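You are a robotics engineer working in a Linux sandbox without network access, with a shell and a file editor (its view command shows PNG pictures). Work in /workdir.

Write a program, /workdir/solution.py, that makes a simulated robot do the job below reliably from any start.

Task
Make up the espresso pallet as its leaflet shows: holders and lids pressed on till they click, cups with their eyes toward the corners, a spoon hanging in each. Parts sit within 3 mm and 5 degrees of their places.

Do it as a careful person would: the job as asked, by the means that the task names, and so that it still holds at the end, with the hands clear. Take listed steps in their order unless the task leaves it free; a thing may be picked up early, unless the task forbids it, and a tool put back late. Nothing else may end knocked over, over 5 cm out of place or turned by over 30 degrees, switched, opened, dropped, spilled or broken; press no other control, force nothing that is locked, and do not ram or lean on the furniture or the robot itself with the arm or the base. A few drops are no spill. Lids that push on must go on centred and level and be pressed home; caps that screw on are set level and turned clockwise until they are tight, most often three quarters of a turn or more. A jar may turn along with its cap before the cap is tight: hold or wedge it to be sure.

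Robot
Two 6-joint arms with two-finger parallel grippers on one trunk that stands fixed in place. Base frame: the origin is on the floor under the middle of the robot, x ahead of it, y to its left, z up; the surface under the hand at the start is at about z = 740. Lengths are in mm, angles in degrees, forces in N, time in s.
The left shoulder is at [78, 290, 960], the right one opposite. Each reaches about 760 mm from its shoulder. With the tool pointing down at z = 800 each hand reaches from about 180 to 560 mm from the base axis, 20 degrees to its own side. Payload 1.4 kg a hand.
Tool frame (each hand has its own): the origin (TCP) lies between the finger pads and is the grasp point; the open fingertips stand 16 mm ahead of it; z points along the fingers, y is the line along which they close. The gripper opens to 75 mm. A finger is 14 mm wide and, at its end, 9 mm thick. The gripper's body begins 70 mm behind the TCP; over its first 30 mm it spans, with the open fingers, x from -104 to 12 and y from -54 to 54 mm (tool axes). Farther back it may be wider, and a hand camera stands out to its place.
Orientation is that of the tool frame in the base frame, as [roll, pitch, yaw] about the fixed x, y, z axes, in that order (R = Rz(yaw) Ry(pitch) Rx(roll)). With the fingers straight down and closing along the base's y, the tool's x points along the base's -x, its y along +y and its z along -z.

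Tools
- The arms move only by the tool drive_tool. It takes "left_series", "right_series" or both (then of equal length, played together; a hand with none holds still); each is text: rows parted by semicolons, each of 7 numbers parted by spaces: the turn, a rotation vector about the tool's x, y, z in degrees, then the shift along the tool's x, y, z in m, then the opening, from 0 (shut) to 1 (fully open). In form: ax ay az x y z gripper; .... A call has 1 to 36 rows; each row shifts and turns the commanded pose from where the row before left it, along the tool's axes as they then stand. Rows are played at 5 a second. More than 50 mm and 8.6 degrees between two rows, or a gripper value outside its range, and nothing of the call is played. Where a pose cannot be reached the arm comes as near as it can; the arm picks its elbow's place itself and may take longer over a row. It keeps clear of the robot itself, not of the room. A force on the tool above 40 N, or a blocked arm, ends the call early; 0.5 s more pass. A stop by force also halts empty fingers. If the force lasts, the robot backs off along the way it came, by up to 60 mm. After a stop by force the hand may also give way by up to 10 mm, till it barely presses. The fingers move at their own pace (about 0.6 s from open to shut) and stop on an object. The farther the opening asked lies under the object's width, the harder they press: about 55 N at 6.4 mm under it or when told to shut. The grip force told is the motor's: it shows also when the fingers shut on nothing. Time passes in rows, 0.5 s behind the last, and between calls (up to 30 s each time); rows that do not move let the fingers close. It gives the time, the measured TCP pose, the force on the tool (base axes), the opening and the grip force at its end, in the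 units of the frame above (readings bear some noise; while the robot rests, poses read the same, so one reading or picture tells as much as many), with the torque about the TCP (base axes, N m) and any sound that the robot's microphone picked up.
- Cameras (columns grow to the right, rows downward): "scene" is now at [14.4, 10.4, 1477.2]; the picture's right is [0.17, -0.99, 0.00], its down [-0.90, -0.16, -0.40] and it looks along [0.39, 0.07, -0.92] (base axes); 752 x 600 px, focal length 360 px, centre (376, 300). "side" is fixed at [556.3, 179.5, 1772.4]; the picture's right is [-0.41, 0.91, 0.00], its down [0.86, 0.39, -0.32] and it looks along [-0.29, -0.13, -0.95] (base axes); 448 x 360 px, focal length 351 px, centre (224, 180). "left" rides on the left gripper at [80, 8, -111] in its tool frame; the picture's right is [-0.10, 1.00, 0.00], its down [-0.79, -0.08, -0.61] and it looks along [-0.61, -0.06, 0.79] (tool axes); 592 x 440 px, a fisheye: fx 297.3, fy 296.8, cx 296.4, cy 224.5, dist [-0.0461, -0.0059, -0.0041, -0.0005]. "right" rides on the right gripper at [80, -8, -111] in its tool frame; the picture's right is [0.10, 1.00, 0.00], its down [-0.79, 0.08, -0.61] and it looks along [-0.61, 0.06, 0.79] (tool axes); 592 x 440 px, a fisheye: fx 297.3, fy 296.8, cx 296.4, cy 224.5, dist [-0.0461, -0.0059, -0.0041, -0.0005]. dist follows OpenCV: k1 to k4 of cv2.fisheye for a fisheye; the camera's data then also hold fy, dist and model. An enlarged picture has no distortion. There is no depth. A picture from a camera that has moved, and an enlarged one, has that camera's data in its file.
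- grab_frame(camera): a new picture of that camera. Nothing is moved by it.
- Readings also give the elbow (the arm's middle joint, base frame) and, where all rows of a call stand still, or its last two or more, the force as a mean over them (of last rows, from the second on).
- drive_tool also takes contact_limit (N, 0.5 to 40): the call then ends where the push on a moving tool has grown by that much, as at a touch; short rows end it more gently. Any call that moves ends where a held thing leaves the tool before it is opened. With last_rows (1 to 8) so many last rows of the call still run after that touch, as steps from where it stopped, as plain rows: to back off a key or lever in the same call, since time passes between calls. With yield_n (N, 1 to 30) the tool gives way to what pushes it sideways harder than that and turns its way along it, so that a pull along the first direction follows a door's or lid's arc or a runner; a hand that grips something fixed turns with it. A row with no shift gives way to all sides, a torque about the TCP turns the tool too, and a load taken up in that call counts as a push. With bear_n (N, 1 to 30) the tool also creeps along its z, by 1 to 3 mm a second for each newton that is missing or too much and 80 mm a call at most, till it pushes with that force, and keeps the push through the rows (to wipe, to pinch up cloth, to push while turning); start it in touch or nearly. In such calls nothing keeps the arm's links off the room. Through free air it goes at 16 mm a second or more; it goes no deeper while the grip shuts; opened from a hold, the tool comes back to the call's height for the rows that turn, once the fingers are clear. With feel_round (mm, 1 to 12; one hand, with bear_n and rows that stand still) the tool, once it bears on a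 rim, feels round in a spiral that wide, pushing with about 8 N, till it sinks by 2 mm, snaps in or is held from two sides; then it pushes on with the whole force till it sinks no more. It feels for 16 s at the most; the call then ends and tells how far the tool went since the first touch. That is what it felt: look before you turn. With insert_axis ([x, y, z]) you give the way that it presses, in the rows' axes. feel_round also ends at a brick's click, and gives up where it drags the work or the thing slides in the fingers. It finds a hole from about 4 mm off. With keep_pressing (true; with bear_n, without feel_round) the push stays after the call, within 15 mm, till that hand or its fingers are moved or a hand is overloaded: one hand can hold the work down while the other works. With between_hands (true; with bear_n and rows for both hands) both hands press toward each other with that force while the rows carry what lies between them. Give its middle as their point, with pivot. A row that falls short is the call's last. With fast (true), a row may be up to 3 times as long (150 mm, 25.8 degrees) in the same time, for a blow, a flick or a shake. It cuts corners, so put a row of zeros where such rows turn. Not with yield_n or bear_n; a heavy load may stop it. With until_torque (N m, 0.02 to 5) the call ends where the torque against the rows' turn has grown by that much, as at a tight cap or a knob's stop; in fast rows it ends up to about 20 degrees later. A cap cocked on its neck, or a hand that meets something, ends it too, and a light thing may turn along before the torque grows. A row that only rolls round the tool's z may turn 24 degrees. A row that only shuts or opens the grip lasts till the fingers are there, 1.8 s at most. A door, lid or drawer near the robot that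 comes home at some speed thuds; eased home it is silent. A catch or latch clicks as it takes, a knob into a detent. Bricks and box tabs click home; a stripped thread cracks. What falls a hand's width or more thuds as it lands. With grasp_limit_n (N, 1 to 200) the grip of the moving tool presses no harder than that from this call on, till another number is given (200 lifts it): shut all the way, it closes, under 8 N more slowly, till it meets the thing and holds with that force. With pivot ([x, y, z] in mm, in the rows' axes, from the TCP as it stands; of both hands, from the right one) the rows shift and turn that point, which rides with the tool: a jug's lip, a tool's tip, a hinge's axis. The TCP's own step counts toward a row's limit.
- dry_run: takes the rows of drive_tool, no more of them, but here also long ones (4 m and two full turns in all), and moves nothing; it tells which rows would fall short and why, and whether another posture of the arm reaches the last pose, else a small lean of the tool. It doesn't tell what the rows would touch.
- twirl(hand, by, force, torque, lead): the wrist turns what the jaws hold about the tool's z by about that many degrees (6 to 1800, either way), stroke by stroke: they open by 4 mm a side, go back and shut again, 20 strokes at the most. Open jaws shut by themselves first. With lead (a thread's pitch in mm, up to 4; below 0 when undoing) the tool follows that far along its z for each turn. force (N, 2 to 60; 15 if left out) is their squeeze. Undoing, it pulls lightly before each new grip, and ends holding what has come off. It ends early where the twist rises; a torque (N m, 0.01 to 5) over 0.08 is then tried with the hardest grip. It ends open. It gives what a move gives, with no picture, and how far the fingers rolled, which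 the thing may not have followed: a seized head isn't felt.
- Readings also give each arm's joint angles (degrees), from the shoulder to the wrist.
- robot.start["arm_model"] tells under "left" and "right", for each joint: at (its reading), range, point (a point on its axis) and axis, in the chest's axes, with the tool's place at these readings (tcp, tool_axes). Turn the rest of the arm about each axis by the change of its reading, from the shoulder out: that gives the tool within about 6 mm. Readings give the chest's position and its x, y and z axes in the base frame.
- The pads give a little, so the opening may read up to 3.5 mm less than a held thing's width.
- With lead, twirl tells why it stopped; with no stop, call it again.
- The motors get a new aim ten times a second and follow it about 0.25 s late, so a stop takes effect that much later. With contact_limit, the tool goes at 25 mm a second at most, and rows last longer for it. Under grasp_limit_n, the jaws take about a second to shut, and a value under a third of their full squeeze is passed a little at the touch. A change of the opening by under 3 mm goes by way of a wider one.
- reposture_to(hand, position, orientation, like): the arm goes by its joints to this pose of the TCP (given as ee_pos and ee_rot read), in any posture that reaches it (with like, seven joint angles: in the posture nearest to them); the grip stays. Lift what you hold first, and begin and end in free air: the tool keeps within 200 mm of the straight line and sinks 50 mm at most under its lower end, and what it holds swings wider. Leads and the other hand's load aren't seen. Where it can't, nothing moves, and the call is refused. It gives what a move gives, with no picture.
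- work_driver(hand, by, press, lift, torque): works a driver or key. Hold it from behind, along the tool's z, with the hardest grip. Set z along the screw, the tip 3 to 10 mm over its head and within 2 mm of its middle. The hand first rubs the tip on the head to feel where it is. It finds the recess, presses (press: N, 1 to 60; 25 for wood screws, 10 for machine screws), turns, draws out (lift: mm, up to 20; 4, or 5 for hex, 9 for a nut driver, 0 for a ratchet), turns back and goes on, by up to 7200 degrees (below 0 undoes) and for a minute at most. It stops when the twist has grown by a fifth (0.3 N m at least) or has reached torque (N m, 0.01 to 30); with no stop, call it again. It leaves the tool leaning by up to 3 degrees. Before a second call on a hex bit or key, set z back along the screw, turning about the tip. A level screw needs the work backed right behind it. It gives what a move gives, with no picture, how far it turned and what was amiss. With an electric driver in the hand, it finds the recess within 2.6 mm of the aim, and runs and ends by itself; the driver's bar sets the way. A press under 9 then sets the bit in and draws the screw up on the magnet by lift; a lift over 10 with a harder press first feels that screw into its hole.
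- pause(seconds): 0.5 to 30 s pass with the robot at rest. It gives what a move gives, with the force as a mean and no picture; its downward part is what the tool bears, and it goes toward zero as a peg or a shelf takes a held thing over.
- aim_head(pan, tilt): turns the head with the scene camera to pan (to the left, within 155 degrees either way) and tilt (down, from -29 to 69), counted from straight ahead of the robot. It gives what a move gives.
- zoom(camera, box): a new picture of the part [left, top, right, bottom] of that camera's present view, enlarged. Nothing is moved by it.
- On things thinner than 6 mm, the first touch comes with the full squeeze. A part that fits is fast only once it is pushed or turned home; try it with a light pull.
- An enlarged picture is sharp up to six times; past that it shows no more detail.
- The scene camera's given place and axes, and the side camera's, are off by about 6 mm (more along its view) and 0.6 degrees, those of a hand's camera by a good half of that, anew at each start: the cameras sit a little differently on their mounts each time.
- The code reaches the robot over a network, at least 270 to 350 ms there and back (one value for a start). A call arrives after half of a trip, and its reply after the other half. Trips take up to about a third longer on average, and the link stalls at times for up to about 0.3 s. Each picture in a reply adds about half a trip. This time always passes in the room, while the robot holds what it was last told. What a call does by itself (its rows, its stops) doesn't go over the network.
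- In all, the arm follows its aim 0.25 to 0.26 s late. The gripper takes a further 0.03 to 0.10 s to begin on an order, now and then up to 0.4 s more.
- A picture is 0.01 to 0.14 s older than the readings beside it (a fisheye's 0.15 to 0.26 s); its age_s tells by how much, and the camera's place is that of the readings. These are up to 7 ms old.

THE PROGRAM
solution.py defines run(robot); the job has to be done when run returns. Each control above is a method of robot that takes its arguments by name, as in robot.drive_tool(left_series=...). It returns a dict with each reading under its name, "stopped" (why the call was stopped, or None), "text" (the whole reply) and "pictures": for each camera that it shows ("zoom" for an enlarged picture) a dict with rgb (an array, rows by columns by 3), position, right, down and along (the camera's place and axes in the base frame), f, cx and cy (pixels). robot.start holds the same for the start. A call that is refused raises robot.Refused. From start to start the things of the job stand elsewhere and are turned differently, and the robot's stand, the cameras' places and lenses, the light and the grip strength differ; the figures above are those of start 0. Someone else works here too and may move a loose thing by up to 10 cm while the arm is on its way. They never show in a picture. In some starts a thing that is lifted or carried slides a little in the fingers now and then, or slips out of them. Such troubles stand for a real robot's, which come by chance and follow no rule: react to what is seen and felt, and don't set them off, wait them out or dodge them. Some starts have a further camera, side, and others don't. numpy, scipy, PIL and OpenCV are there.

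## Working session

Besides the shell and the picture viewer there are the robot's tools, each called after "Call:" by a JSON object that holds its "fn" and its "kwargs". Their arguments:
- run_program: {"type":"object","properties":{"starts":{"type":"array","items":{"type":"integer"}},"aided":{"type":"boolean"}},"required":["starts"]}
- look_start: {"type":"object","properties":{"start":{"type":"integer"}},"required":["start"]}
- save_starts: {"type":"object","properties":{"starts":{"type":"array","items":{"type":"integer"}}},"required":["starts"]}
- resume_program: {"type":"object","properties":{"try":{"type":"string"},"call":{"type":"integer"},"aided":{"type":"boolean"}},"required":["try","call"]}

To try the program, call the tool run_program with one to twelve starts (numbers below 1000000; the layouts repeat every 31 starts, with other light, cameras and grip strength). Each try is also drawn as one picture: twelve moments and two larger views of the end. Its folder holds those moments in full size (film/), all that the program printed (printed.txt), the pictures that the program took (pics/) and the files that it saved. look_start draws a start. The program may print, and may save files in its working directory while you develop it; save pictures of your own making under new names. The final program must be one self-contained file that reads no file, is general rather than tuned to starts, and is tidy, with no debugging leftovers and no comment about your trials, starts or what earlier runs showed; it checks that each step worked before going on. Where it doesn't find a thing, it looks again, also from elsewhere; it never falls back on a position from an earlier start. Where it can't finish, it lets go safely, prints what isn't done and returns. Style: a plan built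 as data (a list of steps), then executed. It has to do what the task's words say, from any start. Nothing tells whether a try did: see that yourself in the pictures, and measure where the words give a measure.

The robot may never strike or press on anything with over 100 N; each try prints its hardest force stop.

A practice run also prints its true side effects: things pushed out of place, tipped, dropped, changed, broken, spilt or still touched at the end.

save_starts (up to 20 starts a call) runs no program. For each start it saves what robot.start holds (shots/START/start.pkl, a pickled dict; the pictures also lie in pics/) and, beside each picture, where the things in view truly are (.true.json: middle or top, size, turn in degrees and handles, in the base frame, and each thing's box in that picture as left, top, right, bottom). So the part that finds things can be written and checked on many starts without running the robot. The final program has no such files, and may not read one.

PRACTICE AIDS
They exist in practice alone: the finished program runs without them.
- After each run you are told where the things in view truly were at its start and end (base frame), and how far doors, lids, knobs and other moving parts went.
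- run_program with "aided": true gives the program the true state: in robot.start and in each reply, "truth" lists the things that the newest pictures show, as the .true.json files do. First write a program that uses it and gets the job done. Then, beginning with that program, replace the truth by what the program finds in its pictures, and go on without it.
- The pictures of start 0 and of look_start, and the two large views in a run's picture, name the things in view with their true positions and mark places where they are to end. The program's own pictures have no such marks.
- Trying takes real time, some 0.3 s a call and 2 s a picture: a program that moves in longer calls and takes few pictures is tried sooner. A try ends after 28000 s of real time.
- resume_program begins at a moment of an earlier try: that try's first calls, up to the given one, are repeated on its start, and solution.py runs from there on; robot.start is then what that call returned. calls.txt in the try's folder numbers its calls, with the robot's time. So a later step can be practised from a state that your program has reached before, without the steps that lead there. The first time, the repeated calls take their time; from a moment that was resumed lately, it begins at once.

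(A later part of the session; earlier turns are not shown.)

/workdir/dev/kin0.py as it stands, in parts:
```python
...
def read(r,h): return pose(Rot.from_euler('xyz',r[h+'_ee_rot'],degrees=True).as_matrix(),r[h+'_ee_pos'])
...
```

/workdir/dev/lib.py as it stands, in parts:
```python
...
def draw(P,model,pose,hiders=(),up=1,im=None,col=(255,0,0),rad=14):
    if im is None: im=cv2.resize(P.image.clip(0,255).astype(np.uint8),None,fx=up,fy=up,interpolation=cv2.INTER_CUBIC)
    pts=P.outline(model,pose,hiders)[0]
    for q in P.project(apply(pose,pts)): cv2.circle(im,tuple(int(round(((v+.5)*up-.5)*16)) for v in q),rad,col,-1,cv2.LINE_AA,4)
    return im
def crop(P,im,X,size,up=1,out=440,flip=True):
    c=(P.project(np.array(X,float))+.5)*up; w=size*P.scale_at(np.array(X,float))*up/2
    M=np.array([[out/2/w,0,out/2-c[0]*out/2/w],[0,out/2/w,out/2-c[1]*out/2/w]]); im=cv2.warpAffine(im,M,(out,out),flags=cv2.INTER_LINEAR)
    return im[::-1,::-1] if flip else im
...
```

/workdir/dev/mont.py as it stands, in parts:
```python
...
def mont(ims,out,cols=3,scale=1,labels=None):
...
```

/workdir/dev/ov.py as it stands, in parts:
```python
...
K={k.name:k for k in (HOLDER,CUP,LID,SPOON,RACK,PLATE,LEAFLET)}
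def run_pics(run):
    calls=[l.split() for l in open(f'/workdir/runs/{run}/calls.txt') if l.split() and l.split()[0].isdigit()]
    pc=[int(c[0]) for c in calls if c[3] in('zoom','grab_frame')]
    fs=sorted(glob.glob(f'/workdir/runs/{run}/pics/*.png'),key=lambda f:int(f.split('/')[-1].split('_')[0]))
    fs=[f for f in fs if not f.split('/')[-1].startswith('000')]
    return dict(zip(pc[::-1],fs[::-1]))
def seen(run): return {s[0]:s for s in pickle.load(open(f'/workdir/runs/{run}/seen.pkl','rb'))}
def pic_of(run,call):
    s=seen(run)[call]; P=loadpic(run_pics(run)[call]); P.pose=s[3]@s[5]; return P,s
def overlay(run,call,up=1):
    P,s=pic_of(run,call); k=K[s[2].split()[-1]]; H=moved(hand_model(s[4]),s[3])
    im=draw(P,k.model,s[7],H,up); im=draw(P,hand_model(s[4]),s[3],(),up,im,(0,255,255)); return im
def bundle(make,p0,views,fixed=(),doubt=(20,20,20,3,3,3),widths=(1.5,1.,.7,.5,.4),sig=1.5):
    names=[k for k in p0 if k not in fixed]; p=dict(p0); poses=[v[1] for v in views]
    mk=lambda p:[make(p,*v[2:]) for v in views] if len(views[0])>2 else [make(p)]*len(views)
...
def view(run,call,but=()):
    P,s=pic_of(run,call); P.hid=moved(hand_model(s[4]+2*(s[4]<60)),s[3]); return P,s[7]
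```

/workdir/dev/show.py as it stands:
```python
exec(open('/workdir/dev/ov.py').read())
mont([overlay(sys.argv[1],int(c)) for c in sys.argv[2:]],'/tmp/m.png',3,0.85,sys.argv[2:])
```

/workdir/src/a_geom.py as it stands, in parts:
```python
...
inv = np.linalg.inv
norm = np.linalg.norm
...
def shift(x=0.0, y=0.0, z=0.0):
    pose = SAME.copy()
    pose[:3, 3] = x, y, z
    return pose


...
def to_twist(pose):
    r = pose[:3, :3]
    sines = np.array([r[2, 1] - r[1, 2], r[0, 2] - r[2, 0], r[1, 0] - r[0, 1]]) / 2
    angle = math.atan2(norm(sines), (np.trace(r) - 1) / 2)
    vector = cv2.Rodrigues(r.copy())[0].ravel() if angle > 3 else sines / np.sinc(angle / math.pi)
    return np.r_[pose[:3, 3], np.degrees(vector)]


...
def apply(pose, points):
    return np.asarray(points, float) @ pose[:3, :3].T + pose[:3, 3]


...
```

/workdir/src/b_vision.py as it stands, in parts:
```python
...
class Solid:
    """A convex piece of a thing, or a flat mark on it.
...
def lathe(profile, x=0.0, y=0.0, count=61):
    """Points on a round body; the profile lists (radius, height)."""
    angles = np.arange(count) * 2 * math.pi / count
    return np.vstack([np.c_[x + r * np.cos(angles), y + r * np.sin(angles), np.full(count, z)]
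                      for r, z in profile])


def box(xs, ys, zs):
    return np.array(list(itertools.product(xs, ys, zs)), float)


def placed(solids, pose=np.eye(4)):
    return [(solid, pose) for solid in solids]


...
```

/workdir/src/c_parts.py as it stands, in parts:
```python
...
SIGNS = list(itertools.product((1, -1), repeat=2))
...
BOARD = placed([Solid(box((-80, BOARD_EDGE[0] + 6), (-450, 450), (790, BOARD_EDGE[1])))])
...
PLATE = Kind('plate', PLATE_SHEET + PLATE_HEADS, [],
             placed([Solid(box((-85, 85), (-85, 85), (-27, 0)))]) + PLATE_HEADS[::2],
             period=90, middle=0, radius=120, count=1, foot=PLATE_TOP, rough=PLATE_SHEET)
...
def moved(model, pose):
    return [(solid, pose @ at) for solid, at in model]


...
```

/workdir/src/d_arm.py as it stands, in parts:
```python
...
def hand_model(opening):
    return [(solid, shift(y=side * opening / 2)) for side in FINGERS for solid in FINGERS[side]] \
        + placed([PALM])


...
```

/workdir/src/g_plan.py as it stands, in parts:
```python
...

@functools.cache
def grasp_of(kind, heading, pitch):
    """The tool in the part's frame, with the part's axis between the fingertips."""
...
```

```bash
cd /workdir; grep -v checkpoint runs/013_start3/log.txt | awk -F'[][]' '$2>=266' | cut -c1-165 | sed 's/stopped in row \([0-9]*\).*commanded p/STOP\1/' | awk -F'[][]' '($2<=300)|| ($2>=385) || /====|lower|drive|result|truth/' | head -120
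```

```text
[266] sight cup True [371.9 64.1 777.8] y-38.3 t0.7 d[-2.6 0.7 4.2 6. ] 0.89/142/t0.38 0.83/161
[266] result [-2.6 0.7 4.2 0.3 -0.6 6. ]
[266] truth [('cup', [365.0, 63.0, 811.0], -36.0, 0), ('holder', [358.0, 67.0, 780.0], -89.0, 0)]
[266] next_move ==== left lid [545. 261.5] h135 p8 -> [286.8 150.5 843.7] base cup drop 0 cost 2.8 t528.9 
[268] sight lid True [539.9 260.3 746.4] y-145.4 t0.2 d[-5.1 -1.2 6.4 1.4] 1.00/95/t0.60 0.75/118
[273] sight lid True [539.8 260.5 745.9] y-144.2 t0.4 d[-0.1 0.2 -0.5 1.2] 1.00/104/t0.72 0.82/134
[277] sight_load lid w57.8 t0.5 d[0.2 0.2 -0. -0.3 -0.1 -0.6] 1.00/80/t0.73 0.77/105
[279] sight plate True [331. 102.2 764.9] y0.6 t0.7 d[-0. -3.6 -3.7 -0.2] 0.49/330 0.51/443
[280] sight cup True [287.7 147.2 773.4] y136.8 t0.8 d[0.8 1. 1.7 1.5] 0.68/55/t0.43 0.70/105
[281] sight_load lid w57.8 t0.7 d[-0.1 -0. 0.3 0.4 -0.2 2.8] 1.00/81/t0.79 0.79/110
[285] sight plate True [331.8 103. 764.1] y1.0 t0.9 d[0.8 0.7 -0.8 0.5] 0.54/341 0.58/471
[286] sight cup True [288.3 147.5 772.8] y137.0 t1.2 d[0.2 -0.1 0.4 -0.3] 0.60/29/t0.50 0.68/80
[287] sight_load lid w57.8 t0.5 d[-0. 0. 0. -0.1 -0.1 -0.4] 1.00/82/t0.71 0.83/116
[291]  drive {'contact_limit': 7} F [1.2, -1.3, 1.6] z 865.7 w 57.8 stopped in row 6 (left hand): the force on the tool changed by as much as was asked; the commande
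[291] lower [-1.3 1.1 3.6 -0.2 -0.2 0. ] 
[292]  drive  F [-3.4, 3.2, 6.3] z 864.8 w 57.8  
[293]  drive  F [-1.9, 0.9, 11.1] z 864.3 w 57.8  
[294]  drive  F [-1.5, -0.9, 15.1] z 863.5 w 57.8  ['heard: snap']
[298] sight plate True [331.1 102.6 765.4] y0.7 t0.7 d[-0.6 -0.3 1.2 -0.4] 0.48/390 0.49/531
[299] sight lid True [286.9 148.2 844.6] y138.3 t0.8 d[0.1 0.7 2.2 1.7] 0.97/90/t0.62 0.72/113
[299] result [0.1 0.7 2.2 0.1 0.2 1.7]
[299] truth [('lid', [273.0, 152.0, 847.0], 136.0, 0)]
[299] next_move ==== left lid [544.1 354.2] h135 p8 -> [286.4 59.3 840.3] base cup drop 0 cost 2.8 t577.9 
[326]  drive {'contact_limit': 7} F [-1.8, 0.8, 0.8] z 865.6 w 57.9 stopped in row 7 (left hand): the force on the tool changed by as much as was asked; the commande
[326] lower [-0.3 -0. 3.2 -0.2 -0.1 0.1] 
[328]  drive  F [-0.8, 0.4, 9.1] z 864.7 w 57.9  
[329]  drive  F [-0.4, 0.2, 10.4] z 863.8 w 57.9  ['heard: snap']
[334] result [-0.8 0.1 2.8 -0.1 -0.1 1.5]
[334] truth [('lid', [273.0, 67.0, 847.0], -134.0, 0)]
[334] next_move ==== left lid [507.4 85.2] h255 p8 -> [373.3 151.9 843.9] base cup drop 0 cost 3.0 t632.6 
[365]  drive {'contact_limit': 7} F [0.5, 0.6, 2.0] z 864.6 w 57.9 stopped in row 7 (left hand): the force on the tool changed by as much as was asked; the commanded
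[365] lower [-1. 0.7 2. 0.1 -0.1 0.1] 
[367]  drive  F [-1.3, 0.1, 8.4] z 863.2 w 57.9  
[368]  drive  F [0.8, -0.3, 13.0] z 861.9 w 57.9  ['heard: snap']
[373] result [-0. 0. 0.3 0.1 -0. 1.6]
[373] truth []
[373] next_move ==== left lid [536.4 171.5] h45 p8 -> [371.4 61.7 843.3] base cup drop 0 cost 2.9 t692.5 
[378] next_move ==== left lid [465.9 133.2] h15 p8 -> [371.4 61.7 843.3] base cup drop 0 cost 3.8 t707.5 
[391] sight_load lid w58.1 t0.6 d[0.9 0.2 0.7 -0.2 -0.2 -0.5] 1.00/82/t0.73 0.83/112
[393] sight plate True [331.5 105.9 766.7] y0.9 t1.1 d[0.4 1.6 -0.2 0.5] 0.57/230 0.55/305
[394] sight cup True [372.1 64.1 775.5] y-38.2 t0.5 d[-0.5 -0.1 -0.2 -0. ] 0.76/59 0.78/61
[395] sight_load lid w58.1 t0.5 d[0. 0. -0.1 0.4 0. 3.4] 1.00/83/t0.76 0.83/112
[399] sight plate True [331.5 105.7 766.4] y1.1 t1.2 d[0. -0.2 -0.3 0.2] 0.54/218 0.51/284
[400] sight cup True [371.9 64.1 775.6] y-38.0 t0.8 d[-0.4 -0. 0.1 0. ] 0.65/33 0.63/32
[401] sight_load lid w58.1 t0.8 d[-0. 0. 0. -0.4 -0.1 -3.4] 1.00/83/t0.77 0.83/112
[405]  drive {'contact_limit': 7} F [-0.8, 1.9, 0.8] z 866.3 w 58.1 stopped in row 7 (left hand): the force on the tool changed by as much as was asked; the commande
[405] lower [-0.2 -0.5 2.3 0.1 0.1 -0.2] 
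[407]  drive  F [2.4, -1.9, 8.6] z 865.2 w 58.1  
[408]  drive  F [3.0, -2.8, 11.4] z 863.9 w 58.1  ['heard: snap']
[412] sight plate True [330.6 104.8 769.4] y0.7 t1.8 d[-0.9 -0.9 3. -0.3] 0.54/247 0.52/365
[413] sight lid True [371.4 64.2 846.1] y-41.9 t0.9 d[0.2 -0.3 -0.4 -3.6] 1.00/96/t0.62 0.80/121
[413] result [0.2 -0.3 -0.4 0.2 -0.4 -3.6]
[413] truth [('lid', [359.0, 68.0, 847.0], -40.0, 0)]
[413] next_move ==== left spoon [551.5 -35. ] h0 p38 -> [399.7 42.1 855.6] base cup drop 9 cost 7.0 t761.3 
[415] sight rack False [547.2 -91.8 740. ] y-4.3 t0.0 d[0. 0. 0. -0.] 0.37/183
[415] the spoon is not where it was
[433] next_move ==== left spoon [548.6 -72.9] h0 p45 -> [399.7 42.1 855.6] base cup drop 22 cost 8.0 t775.4 
[436] sight rack False [547.2 -91.8 740. ] y-4.3 t0.0 d[0. 0. 0. -0.] 0.40/209
[436] the spoon is not where it was
[454] next_move ==== left spoon [545.8 -110.8] h0 p45 -> [399.7 42.1 855.6] base cup drop 22 cost 10.1 t811.5 
[457] sight rack True [554.5 -93.9 744.3] y-3.1 t1.0 d[7.3 -2. 4.3 1.1] 0.46/194 0.50/211
[458] sight spoon True [550.9 -111.4 822.7] y-3.2 t1.2 d[-1.6 0.5 3.2 -0.1] 0.62/64 0.71/76
[461] sight rack True [553.5 -96.6 745.3] y-3.5 t1.3 d[-1. -2.8 1.1 -0.4] 0.53/235 0.53/238
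[462] sight spoon True [544.5 -111.2 824.1] y-3.4 t1.3 d[-5.3 2.5 0.2 0.3] 0.91/105 0.92/107
[467] settle n3 miss [0.5 -1.1 0.1 -0.2 -0.1 -0.2] 
[470] sight_load spoon w16.7 t3.1 d[-0. -0.1 -0.8 1. 2. -1.9] 0.95/104 0.94/104
[472] sight plate True [333.3 105.4 768.6] y0.0 t1.7 d[2.7 0.7 -0.9 -0.7] 0.85/109 0.75/132
[473] sight cup True [373.1 63.1 777.9] y-39.0 t1.2 d[0.2 -0.1 -0.1 0. ] 1.00/76 0.79/99
[474] sight_load spoon w16.7 t1.4 d[-0.1 0. 0.2 0.1 0.3 0.1] 0.95/105 0.95/105
[478] sight plate True [332.9 105.9 768.8] y0.4 t1.2 d[-0.3 0.5 0.3 0.4] 0.69/126 0.70/161
[479] sight cup True [373.3 63. 777.7] y-38.6 t1.2 d[0.2 -0.8 -0.2 -0. ] 0.87/103 0.76/125
[480] sight_load spoon w16.7 t1.4 d[0. -0. -0.1 0. -0.1 0.1] 0.94/104 0.94/104
[482]  drive {'contact_limit': 7} F [-0.4, -1.3, 2.7] z 884.6 w 16.7  
[482] lower [0.4 -2.1 22. 0.1 0.1 0. ] 
[485] sight plate True [331.1 104.7 768.9] y0.5 t1.4 d[-1.8 -1.3 0.1 0.1] 0.58/119 0.54/138
[486] sight spoon True [397.1 43.9 854.6] y-38.4 t1.4 d[-2.4 2.7 -0.6 0.1] 0.96/24 0.96/24
[486] result [-2.4 2.7 -0.6 0. 0. 0.1]
[486] truth [('spoon', [386.0, 46.0, 823.0], 142.0, 7)]
[486] next_move ==== right spoon [549. -152.1] h0 p38 -> [397.4 177.7 854.1] base cup drop 9 cost 7.0 t881.7 
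[489] sight rack True [542.1 -97.4 745.2] y-5.6 t1.5 d[-11.4 -0.8 -0.2 -2.1] 0.42/103 0.50/123
[490] sight spoon True [532. -152.1 819.8] y-6.3 t1.9 d[-3.3 0.3 -1.6 -0.6] 0.61/52 0.64/54
[495] sight rack True [543.9 -96.1 742.1] y-5.7 t2.2 d[1.8 1.3 -3.1 -0. ] 0.62/173 0.60/169
[496] sight spoon True [540.8 -150.9 815.3] y-6.9 t2.6 d[7.9 -0.5 -1.5 -0.6] 0.98/88 0.98/86
[505] sight_load spoon w16.7 t2.4 d[0.1 0.5 -0. 0.2 0.3 0.3] 0.92/97 0.93/100
[507] sight plate True [334.5 102.2 770.1] y1.2 t0.5 d[3.5 -2.5 1.2 0.7] 0.65/125 0.56/141
[508] sight cup True [374.5 149.1 779.7] y45.3 t0.4 d[0.3 0.8 -0.4 0. ] 0.98/125 0.75/135
[509] sight_load spoon w16.7 t1.6 d[-0.3 0. 0.4 -0.4 0.1 -0.5] 0.93/100 0.93/100
[514] sight plate True [334.9 102.7 769.2] y0.8 t0.6 d[0.3 0.5 -0.9 -0.4] 0.63/137 0.59/167
[515] sight cup True [375.4 149.7 778.7] y44.8 t0.6 d[0.3 0.3 -0.4 0. ] 0.96/121 0.78/137
[516] sight_load spoon w16.7 t0.2 d[-0.2 0. 0.2 -0.3 0.1 -0.3] 0.93/100 0.93/99
[520]  drive {'contact_limit': 7} F [-2.5, -1.9, -1.0] z 915.3 w 16.7 stopped in row 9 (right hand): the force on the tool changed by as much as was asked; the comma
[520] lower [4.9 7.7 50.6 2.3 -1.5 -0.1] 
[523] sight plate True [333.4 104.1 769.7] y0.2 t0.4 d[-1.5 1.4 0.5 -0.6] 0.65/83 0.55/98
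[524] sight spoon False [399.6 175.3 856.6] y44.2 t0.7 d[0. 0. 0. 0.] 0.19/6
[524] result [-0. -0. -0. 0. -0. 0.]
[524] truth [('spoon', [377.0, 156.0, 855.0], -159.0, 84)]
[524] ot))
 m=W.planner.next_move([p for p in B.all_of(kind) if not p.done],base,offset)
 part = min(parts, key=lambda p: grasps[p][0][0] if grasps[p] else np.inf)
```

```bash
cd /workdir; grep -v checkpoint runs/013_start9/log.txt | tail -22 | cut -c1-200
```

```text
[268] truth [('cup', [350.0, 145.0, 811.0], 40.0, 0), ('holder', [343.0, 141.0, 780.0], -95.0, 0)]
[268] next_move ==== left lid [500.4 263.9] h30 p8 -> [264.8 64.2 844.2] base cup drop 0 cost 2.8 t530.7 
[271] sight lid True [497.8 262.6 744.5] y52.8 t0.3 d[-2.6 -1.3 4.5 7.4] 0.99/95/t0.55 0.79/121
[277] sight lid True [497.9 261.6 744.3] y53.0 t0.6 d[0.1 -1. -0.1 0.1] 1.00/104/t0.64 0.84/134
[283] sight_load lid w57.9 t1.0 d[-0.1 -0.1 0.6 0.1 -0.3 -0.3] 1.00/81/t0.71 0.83/112
[286] sight plate True [311.2 100.5 768. ] y-6.1 t1.5 d[-1. -0.6 0.8 -0.7] 0.41/216 0.42/268
[287] sight cup True [262.5 63.4 777.5] y-140.9 t1.1 d[0.1 0.3 0.5 0. ] 0.75/57 0.75/57
[288] sight_load lid w57.9 t1.5 d[-0. 0. -0. 0.5 -0.2 3.3] 1.00/82/t0.87 0.86/118
[292] sight plate False [311.2 100.5 768. ] y-6.1 t1.5 d[0. 0. 0. 0.] 0.37/187
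[292] ine 1441, in main
 for k,c in enumerate(C): place(('l',k),LID,W.got['c',k],shift(z=LID_SEAT))
 ~~~~~^^^^^^^^^^^^^^^^^^^^^^^^^^^^^^^^^^^^^^^^^^^^
 File "solution.py", line 1437, in place
 W.set_down(m); log('result',rel(m.goal,m.part.pose)); show_truth(kind.name,m.goal[:3,3])
 ~~~~~~~~~~^^^
 File "solution.py", line 1327, in set_down
 self.line_up(move, low, 0.7)
 ~~~~~~~~~~~~^^^^^^^^^^^^^^^^
 File "solution.py", line 1292, in line_up
 raise Trouble(f'the {move.base.kind.name} is not where it was')
<run_path>.Trouble: the cup is not where it was
```

```bash
cd /workdir; python3 - <<'EOF'
s=open('dev/ov.py').read()
s=s.replace("k=K[s[2].split()[-1]]; H=moved(hand_model(s[4]),s[3])\n    im=draw(P,k.model,s[7],H,up); im=draw(P,hand_model(s[4]),s[3],(),up,im,(0,255,255)); return im",
"""k=K[s[2].split()[-1]]; H=moved(hand_model(s[4]),s[3])
    m=k.whole
    if k is PLATE: m=[q for nm,p in s[8] if abs(apply(inv(s[7]),p[:3,3])[:2]).max()<90 for q in moved(K[nm].whole,inv(s[7])@p)]
    return draw(P,m,s[7],H,up)""")
s=s.replace("def seen(run)","@functools.cache\ndef seen(run)").replace("def run_pics","@functools.cache\ndef run_pics")
open('dev/ov.py','w').write(s)
EOF
python3 dev/show.py 013_start3 166 188 251 273 285 286
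```

```text
(no output)
```

View /tmp/m.png

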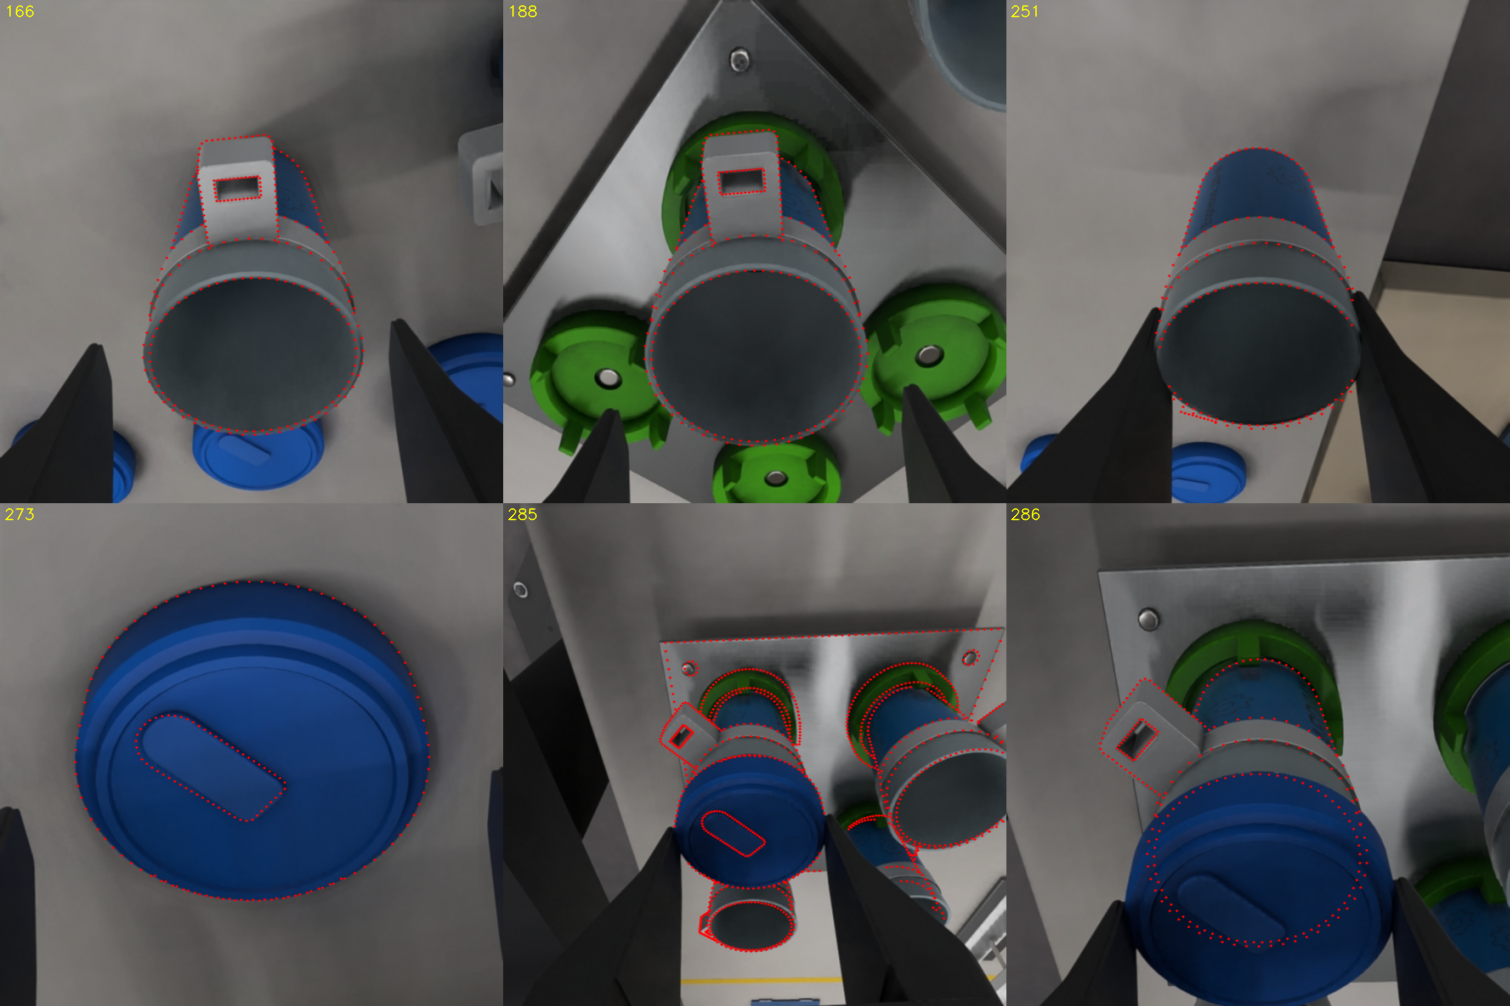

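```bash
cd /workdir; cat > /tmp/t.py <<'EOF'
exec(open('dev/ov.py').read())
ims=[]
def en(im,lo=2,hi=99.5):
    a,b=np.percentile(im,[lo,hi]); return ((im-a)/(b-a)*255).clip(0,255).astype(np.uint8)
for r,c in (('013_start3',273),('013_start3',395),('013_start9',288)):
    P,s=pic_of(r,c); im=crop(P,P.image,apply(s[7],[2,0,14]),52,out=520,flip=False); ims.append(en(im[...,2].astype(float),8))
for r,c in (('013_start3',172),('013_start3',286),('013_start3',479)):
    P,s=pic_of(r,c); im=crop(P,P.image,apply(s[7],[33,0,62]),40,out=520,flip=False); ims.append(en(im))
mont(ims,'/tmp/m.png',3,1)
EOF
python3 /tmp/t.py
```

```text
(no output)
```

View /tmp/m.png

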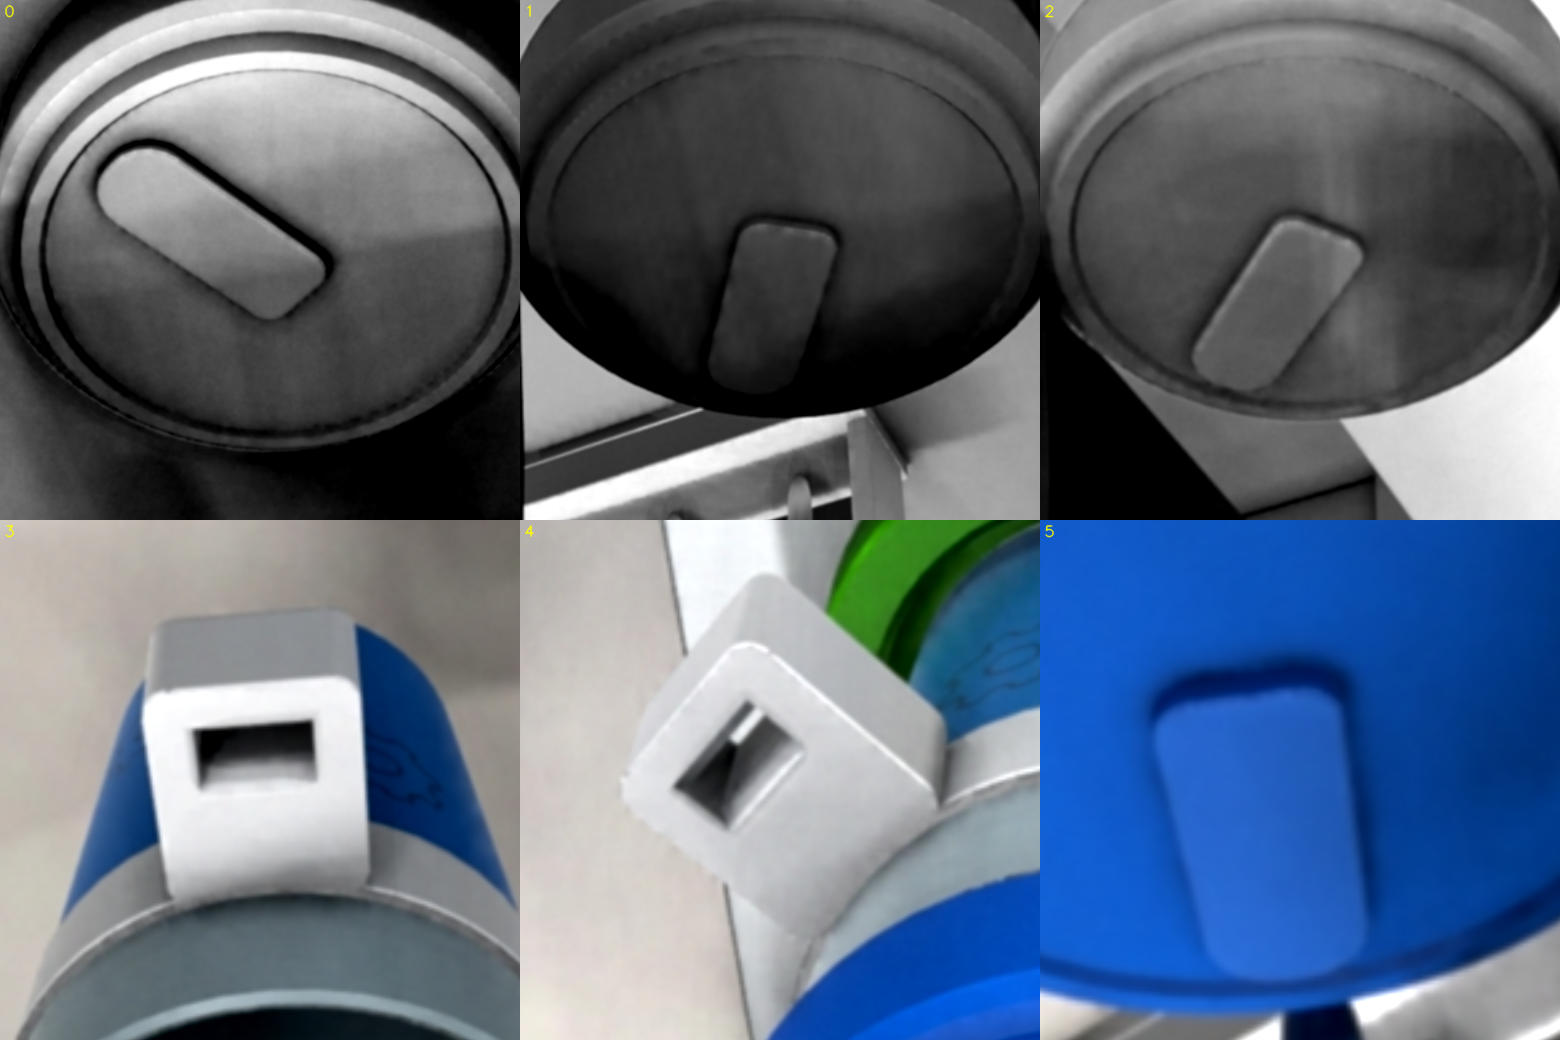

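```bash
cd /workdir; cat > /tmp/lid.py <<'EOF'
exec(open('dev/ov.py').read())
V=[view(r,c) for r in ('013_start3','013_start9') for c,s in seen(r).items() if s[2] in('lid','load lid') and not np.allclose(s[6],s[7])][::2]
print(len(V))
def mk(p):
    tab=np.r_[lathe([(p['c'],p['tz'])],p['x0']+p['c'],p['w']-p['c'],12),lathe([(p['c'],p['tz'])],p['x0']+p['c'],p['c']-p['w'],12),lathe([(p['c2'],p['tz'])],p['x1']-p['c2'],p['w']-p['c2'],24),lathe([(p['c2'],p['tz'])],p['x1']-p['c2'],p['c2']-p['w'],24)]
    return placed([Solid(lathe([(p['r'],0),(p['r1'],p['h']),(p['r2'],p['h2'])]),'blue','lid'),Solid(lathe([(p['r3'],11),(p['r3'],p['h3'])]),'blue','lid'),Solid(tab,'light','lid',.7,flat=True)])
p0=dict(r=29,r1=29,h=11,r2=27.5,h2=12.3,r3=25.6,h3=14.5,tz=15.3,x0=-3.5,x1=21.5,w=5.2,c=2,c2=4.5)
p,poses=bundle(mk,p0,V,fixed=('r',),doubt=(5,5,5,.5,.5,3),widths=(1.,.7,.5,.4))
print(np.array([to_twist(inv(v[1])@q) for q,v in zip(poses,V)]).std(0))
mont([draw(V[i][0],mk(p),poses[i],V[i][0].hid) for i in range(0,len(V),len(V)//6)][:6],'/tmp/m1.png',3,0.8)
EOF
cat > /tmp/cup.py <<'EOF'
exec(open('dev/ov.py').read())
V=[view(r,c) for r in ('013_start3','013_start9') for c,s in seen(r).items() if s[2] in('cup','load cup') and not np.allclose(s[6],s[7]) and c<240 and (s[2]!='cup' or s[7][2,3]<760)][::2]
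V+= [view('013_start3',c) for c in (188,215,240)]
print(len(V))
def mk(p):
    return placed([Solid(lathe([(p['r0'],p['z0']),(p['r1'],p['z1'])]),'blue'),Solid(lathe([(p['b0'],p['z1']),(p['b1'],p['z2'])]),'any',step=2),Solid(lathe([(p['c0'],p['z2']),(p['c1'],p['H']-p['k']),(p['c1']-.3,p['H'])]),'any',step=2),Solid(lathe([(p['ri'],p['H']+.1)]),'dark',flat=True),
     Solid(np.r_[box((22,p['e']-1),(-p['w'],p['w']),(p['e0'],p['e1'])),box((p['e'],),(1-p['w'],p['w']-1),(p['e0'],p['e1']))],'any',step=1),Solid(box((p['s0'],p['s1']),(-p['sw'],p['sw']),(p['e1']+.1,)),'dark',step=.6,flat=True)])
p0=dict(r0=19.4,z0=3,r1=23.5,z1=52.7,b0=24.45,b1=25.4,z2=63.8,c0=24.4,c1=25.5,H=78,k=1,ri=23.9,e=41.8,w=7.8,e0=52,e1=63.8,s0=33.9,s1=38.5,sw=4.7)
p,poses=bundle(mk,p0,V,fixed=('H','c1'),doubt=(5,5,5,.5,.5,3),widths=(1.,.7,.5,.4))
print(np.array([to_twist(inv(v[1])@q) for q,v in zip(poses,V)]).std(0))
mont([draw(V[i][0],mk(p),poses[i],V[i][0].hid) for i in range(0,len(V),len(V)//6)][:6],'/tmp/m2.png',3,0.8)
EOF
(python3 /tmp/lid.py > /tmp/a 2>&1 & python3 /tmp/cup.py > /tmp/b 2>&1; wait); cat /tmp/a /tmp/b
```

```text
14
r1=29.07(0.02) h=10.67(0.03) r2=27.30(0.09) h2=12.59(0.09) r3=28.98(0.04) h3=10.83(0.07) tz=15.61(0.03) x0=-3.83(0.03) x1=20.53(0.03) w=4.84(0.01) c=2.21(0.07) c2=4.46(0.07) med res 0.031
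[0.43 1.04 1.24 0.43 0.59 2.11]
18
r0=19.47(0.03) z0=4.00(0.12) r1=23.56(0.03) z1=52.75(0.05) b0=24.31(0.02) b1=25.27(0.01) z2=64.54(0.04) c0=24.34(0.02) k=0.33(0.04) ri=23.71(0.01) e=41.37(0.02) w=7.81(0.01) e0=52.60(0.06) e1=64.32(0.04) s0=34.00(0.02) s1=38.52(0.02) sw=4.27(0.01) med res 0.05
[0.3  0.14 0.91 0.17 0.23 0.47]
```

```bash
cd /workdir; cat >> dev/ov.py <<'EOF'
def view_in(run,call):
    P,s=pic_of(run,call); P.hid=moved(hand_model(s[4]+2*(s[4]<60)),s[3])+[q for nm,p in s[8] if nm!='leaflet' and not(nm==s[2].split()[-1] and norm(p[:3,3]-s[7][:3,3])<12) for q in moved(K[nm].bulk,p)]+BOARD; return P,s[7]
EOF
cat > /tmp/pl.py <<'EOF'
exec(open('dev/ov.py').read())
V=[view_in(r,c) for r in ('013_start3','013_start9') for c,s in seen(r).items() if s[2]=='plate' and not np.allclose(s[6],s[7]) and c<160]
print(len(V))
def mk(p):
    st=Solid(lathe([(p['sr'],0),(p['sr'],p['sh']),(p['st'],4)],count=24),'any',step=1.); sc=Solid(lathe([(p['cr'],0),(p['cr']-.2,p['ch'])],count=24),'any',step=1.)
    return placed([Solid(box((-85,85),(-85,85),(-p['t'],0)),'any',step=3)])+[(h,shift(i*a,j*a)) for i,j in SIGNS for h,a in ((st,p['sa']),(sc,p['ca']))]
p0=dict(t=2.5,sr=4.5,sh=2.6,st=3.1,cr=3.5,ch=1.5,sa=43,ca=73)
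p,poses=bundle(mk,p0,V,doubt=(5,5,5,.5,.5,3),widths=(1.5,1.,.7,.5,.4))
D=np.array([to_twist(inv(v[1])@q) for q,v in zip(poses,V)]); print(D.mean(0),D.std(0))
mont([draw(V[i][0],mk(p),poses[i],V[i][0].hid) for i in range(0,len(V),len(V)//6)][:6],'/tmp/m.png',3,0.9)
EOF
python3 /tmp/pl.py
```

```text
22
t=0.52(0.10) sr=5.00(0.02) sh=2.97(0.05) st=3.76(0.06) cr=3.21(0.01) ch=1.60(0.04) sa=43.26(0.02) ca=72.35(0.01) med res 0.056
[-0.06 -0.24  0.02  0.11 -0.03 -0.08] [0.43 0.47 0.86 0.41 0.38 0.19]
```

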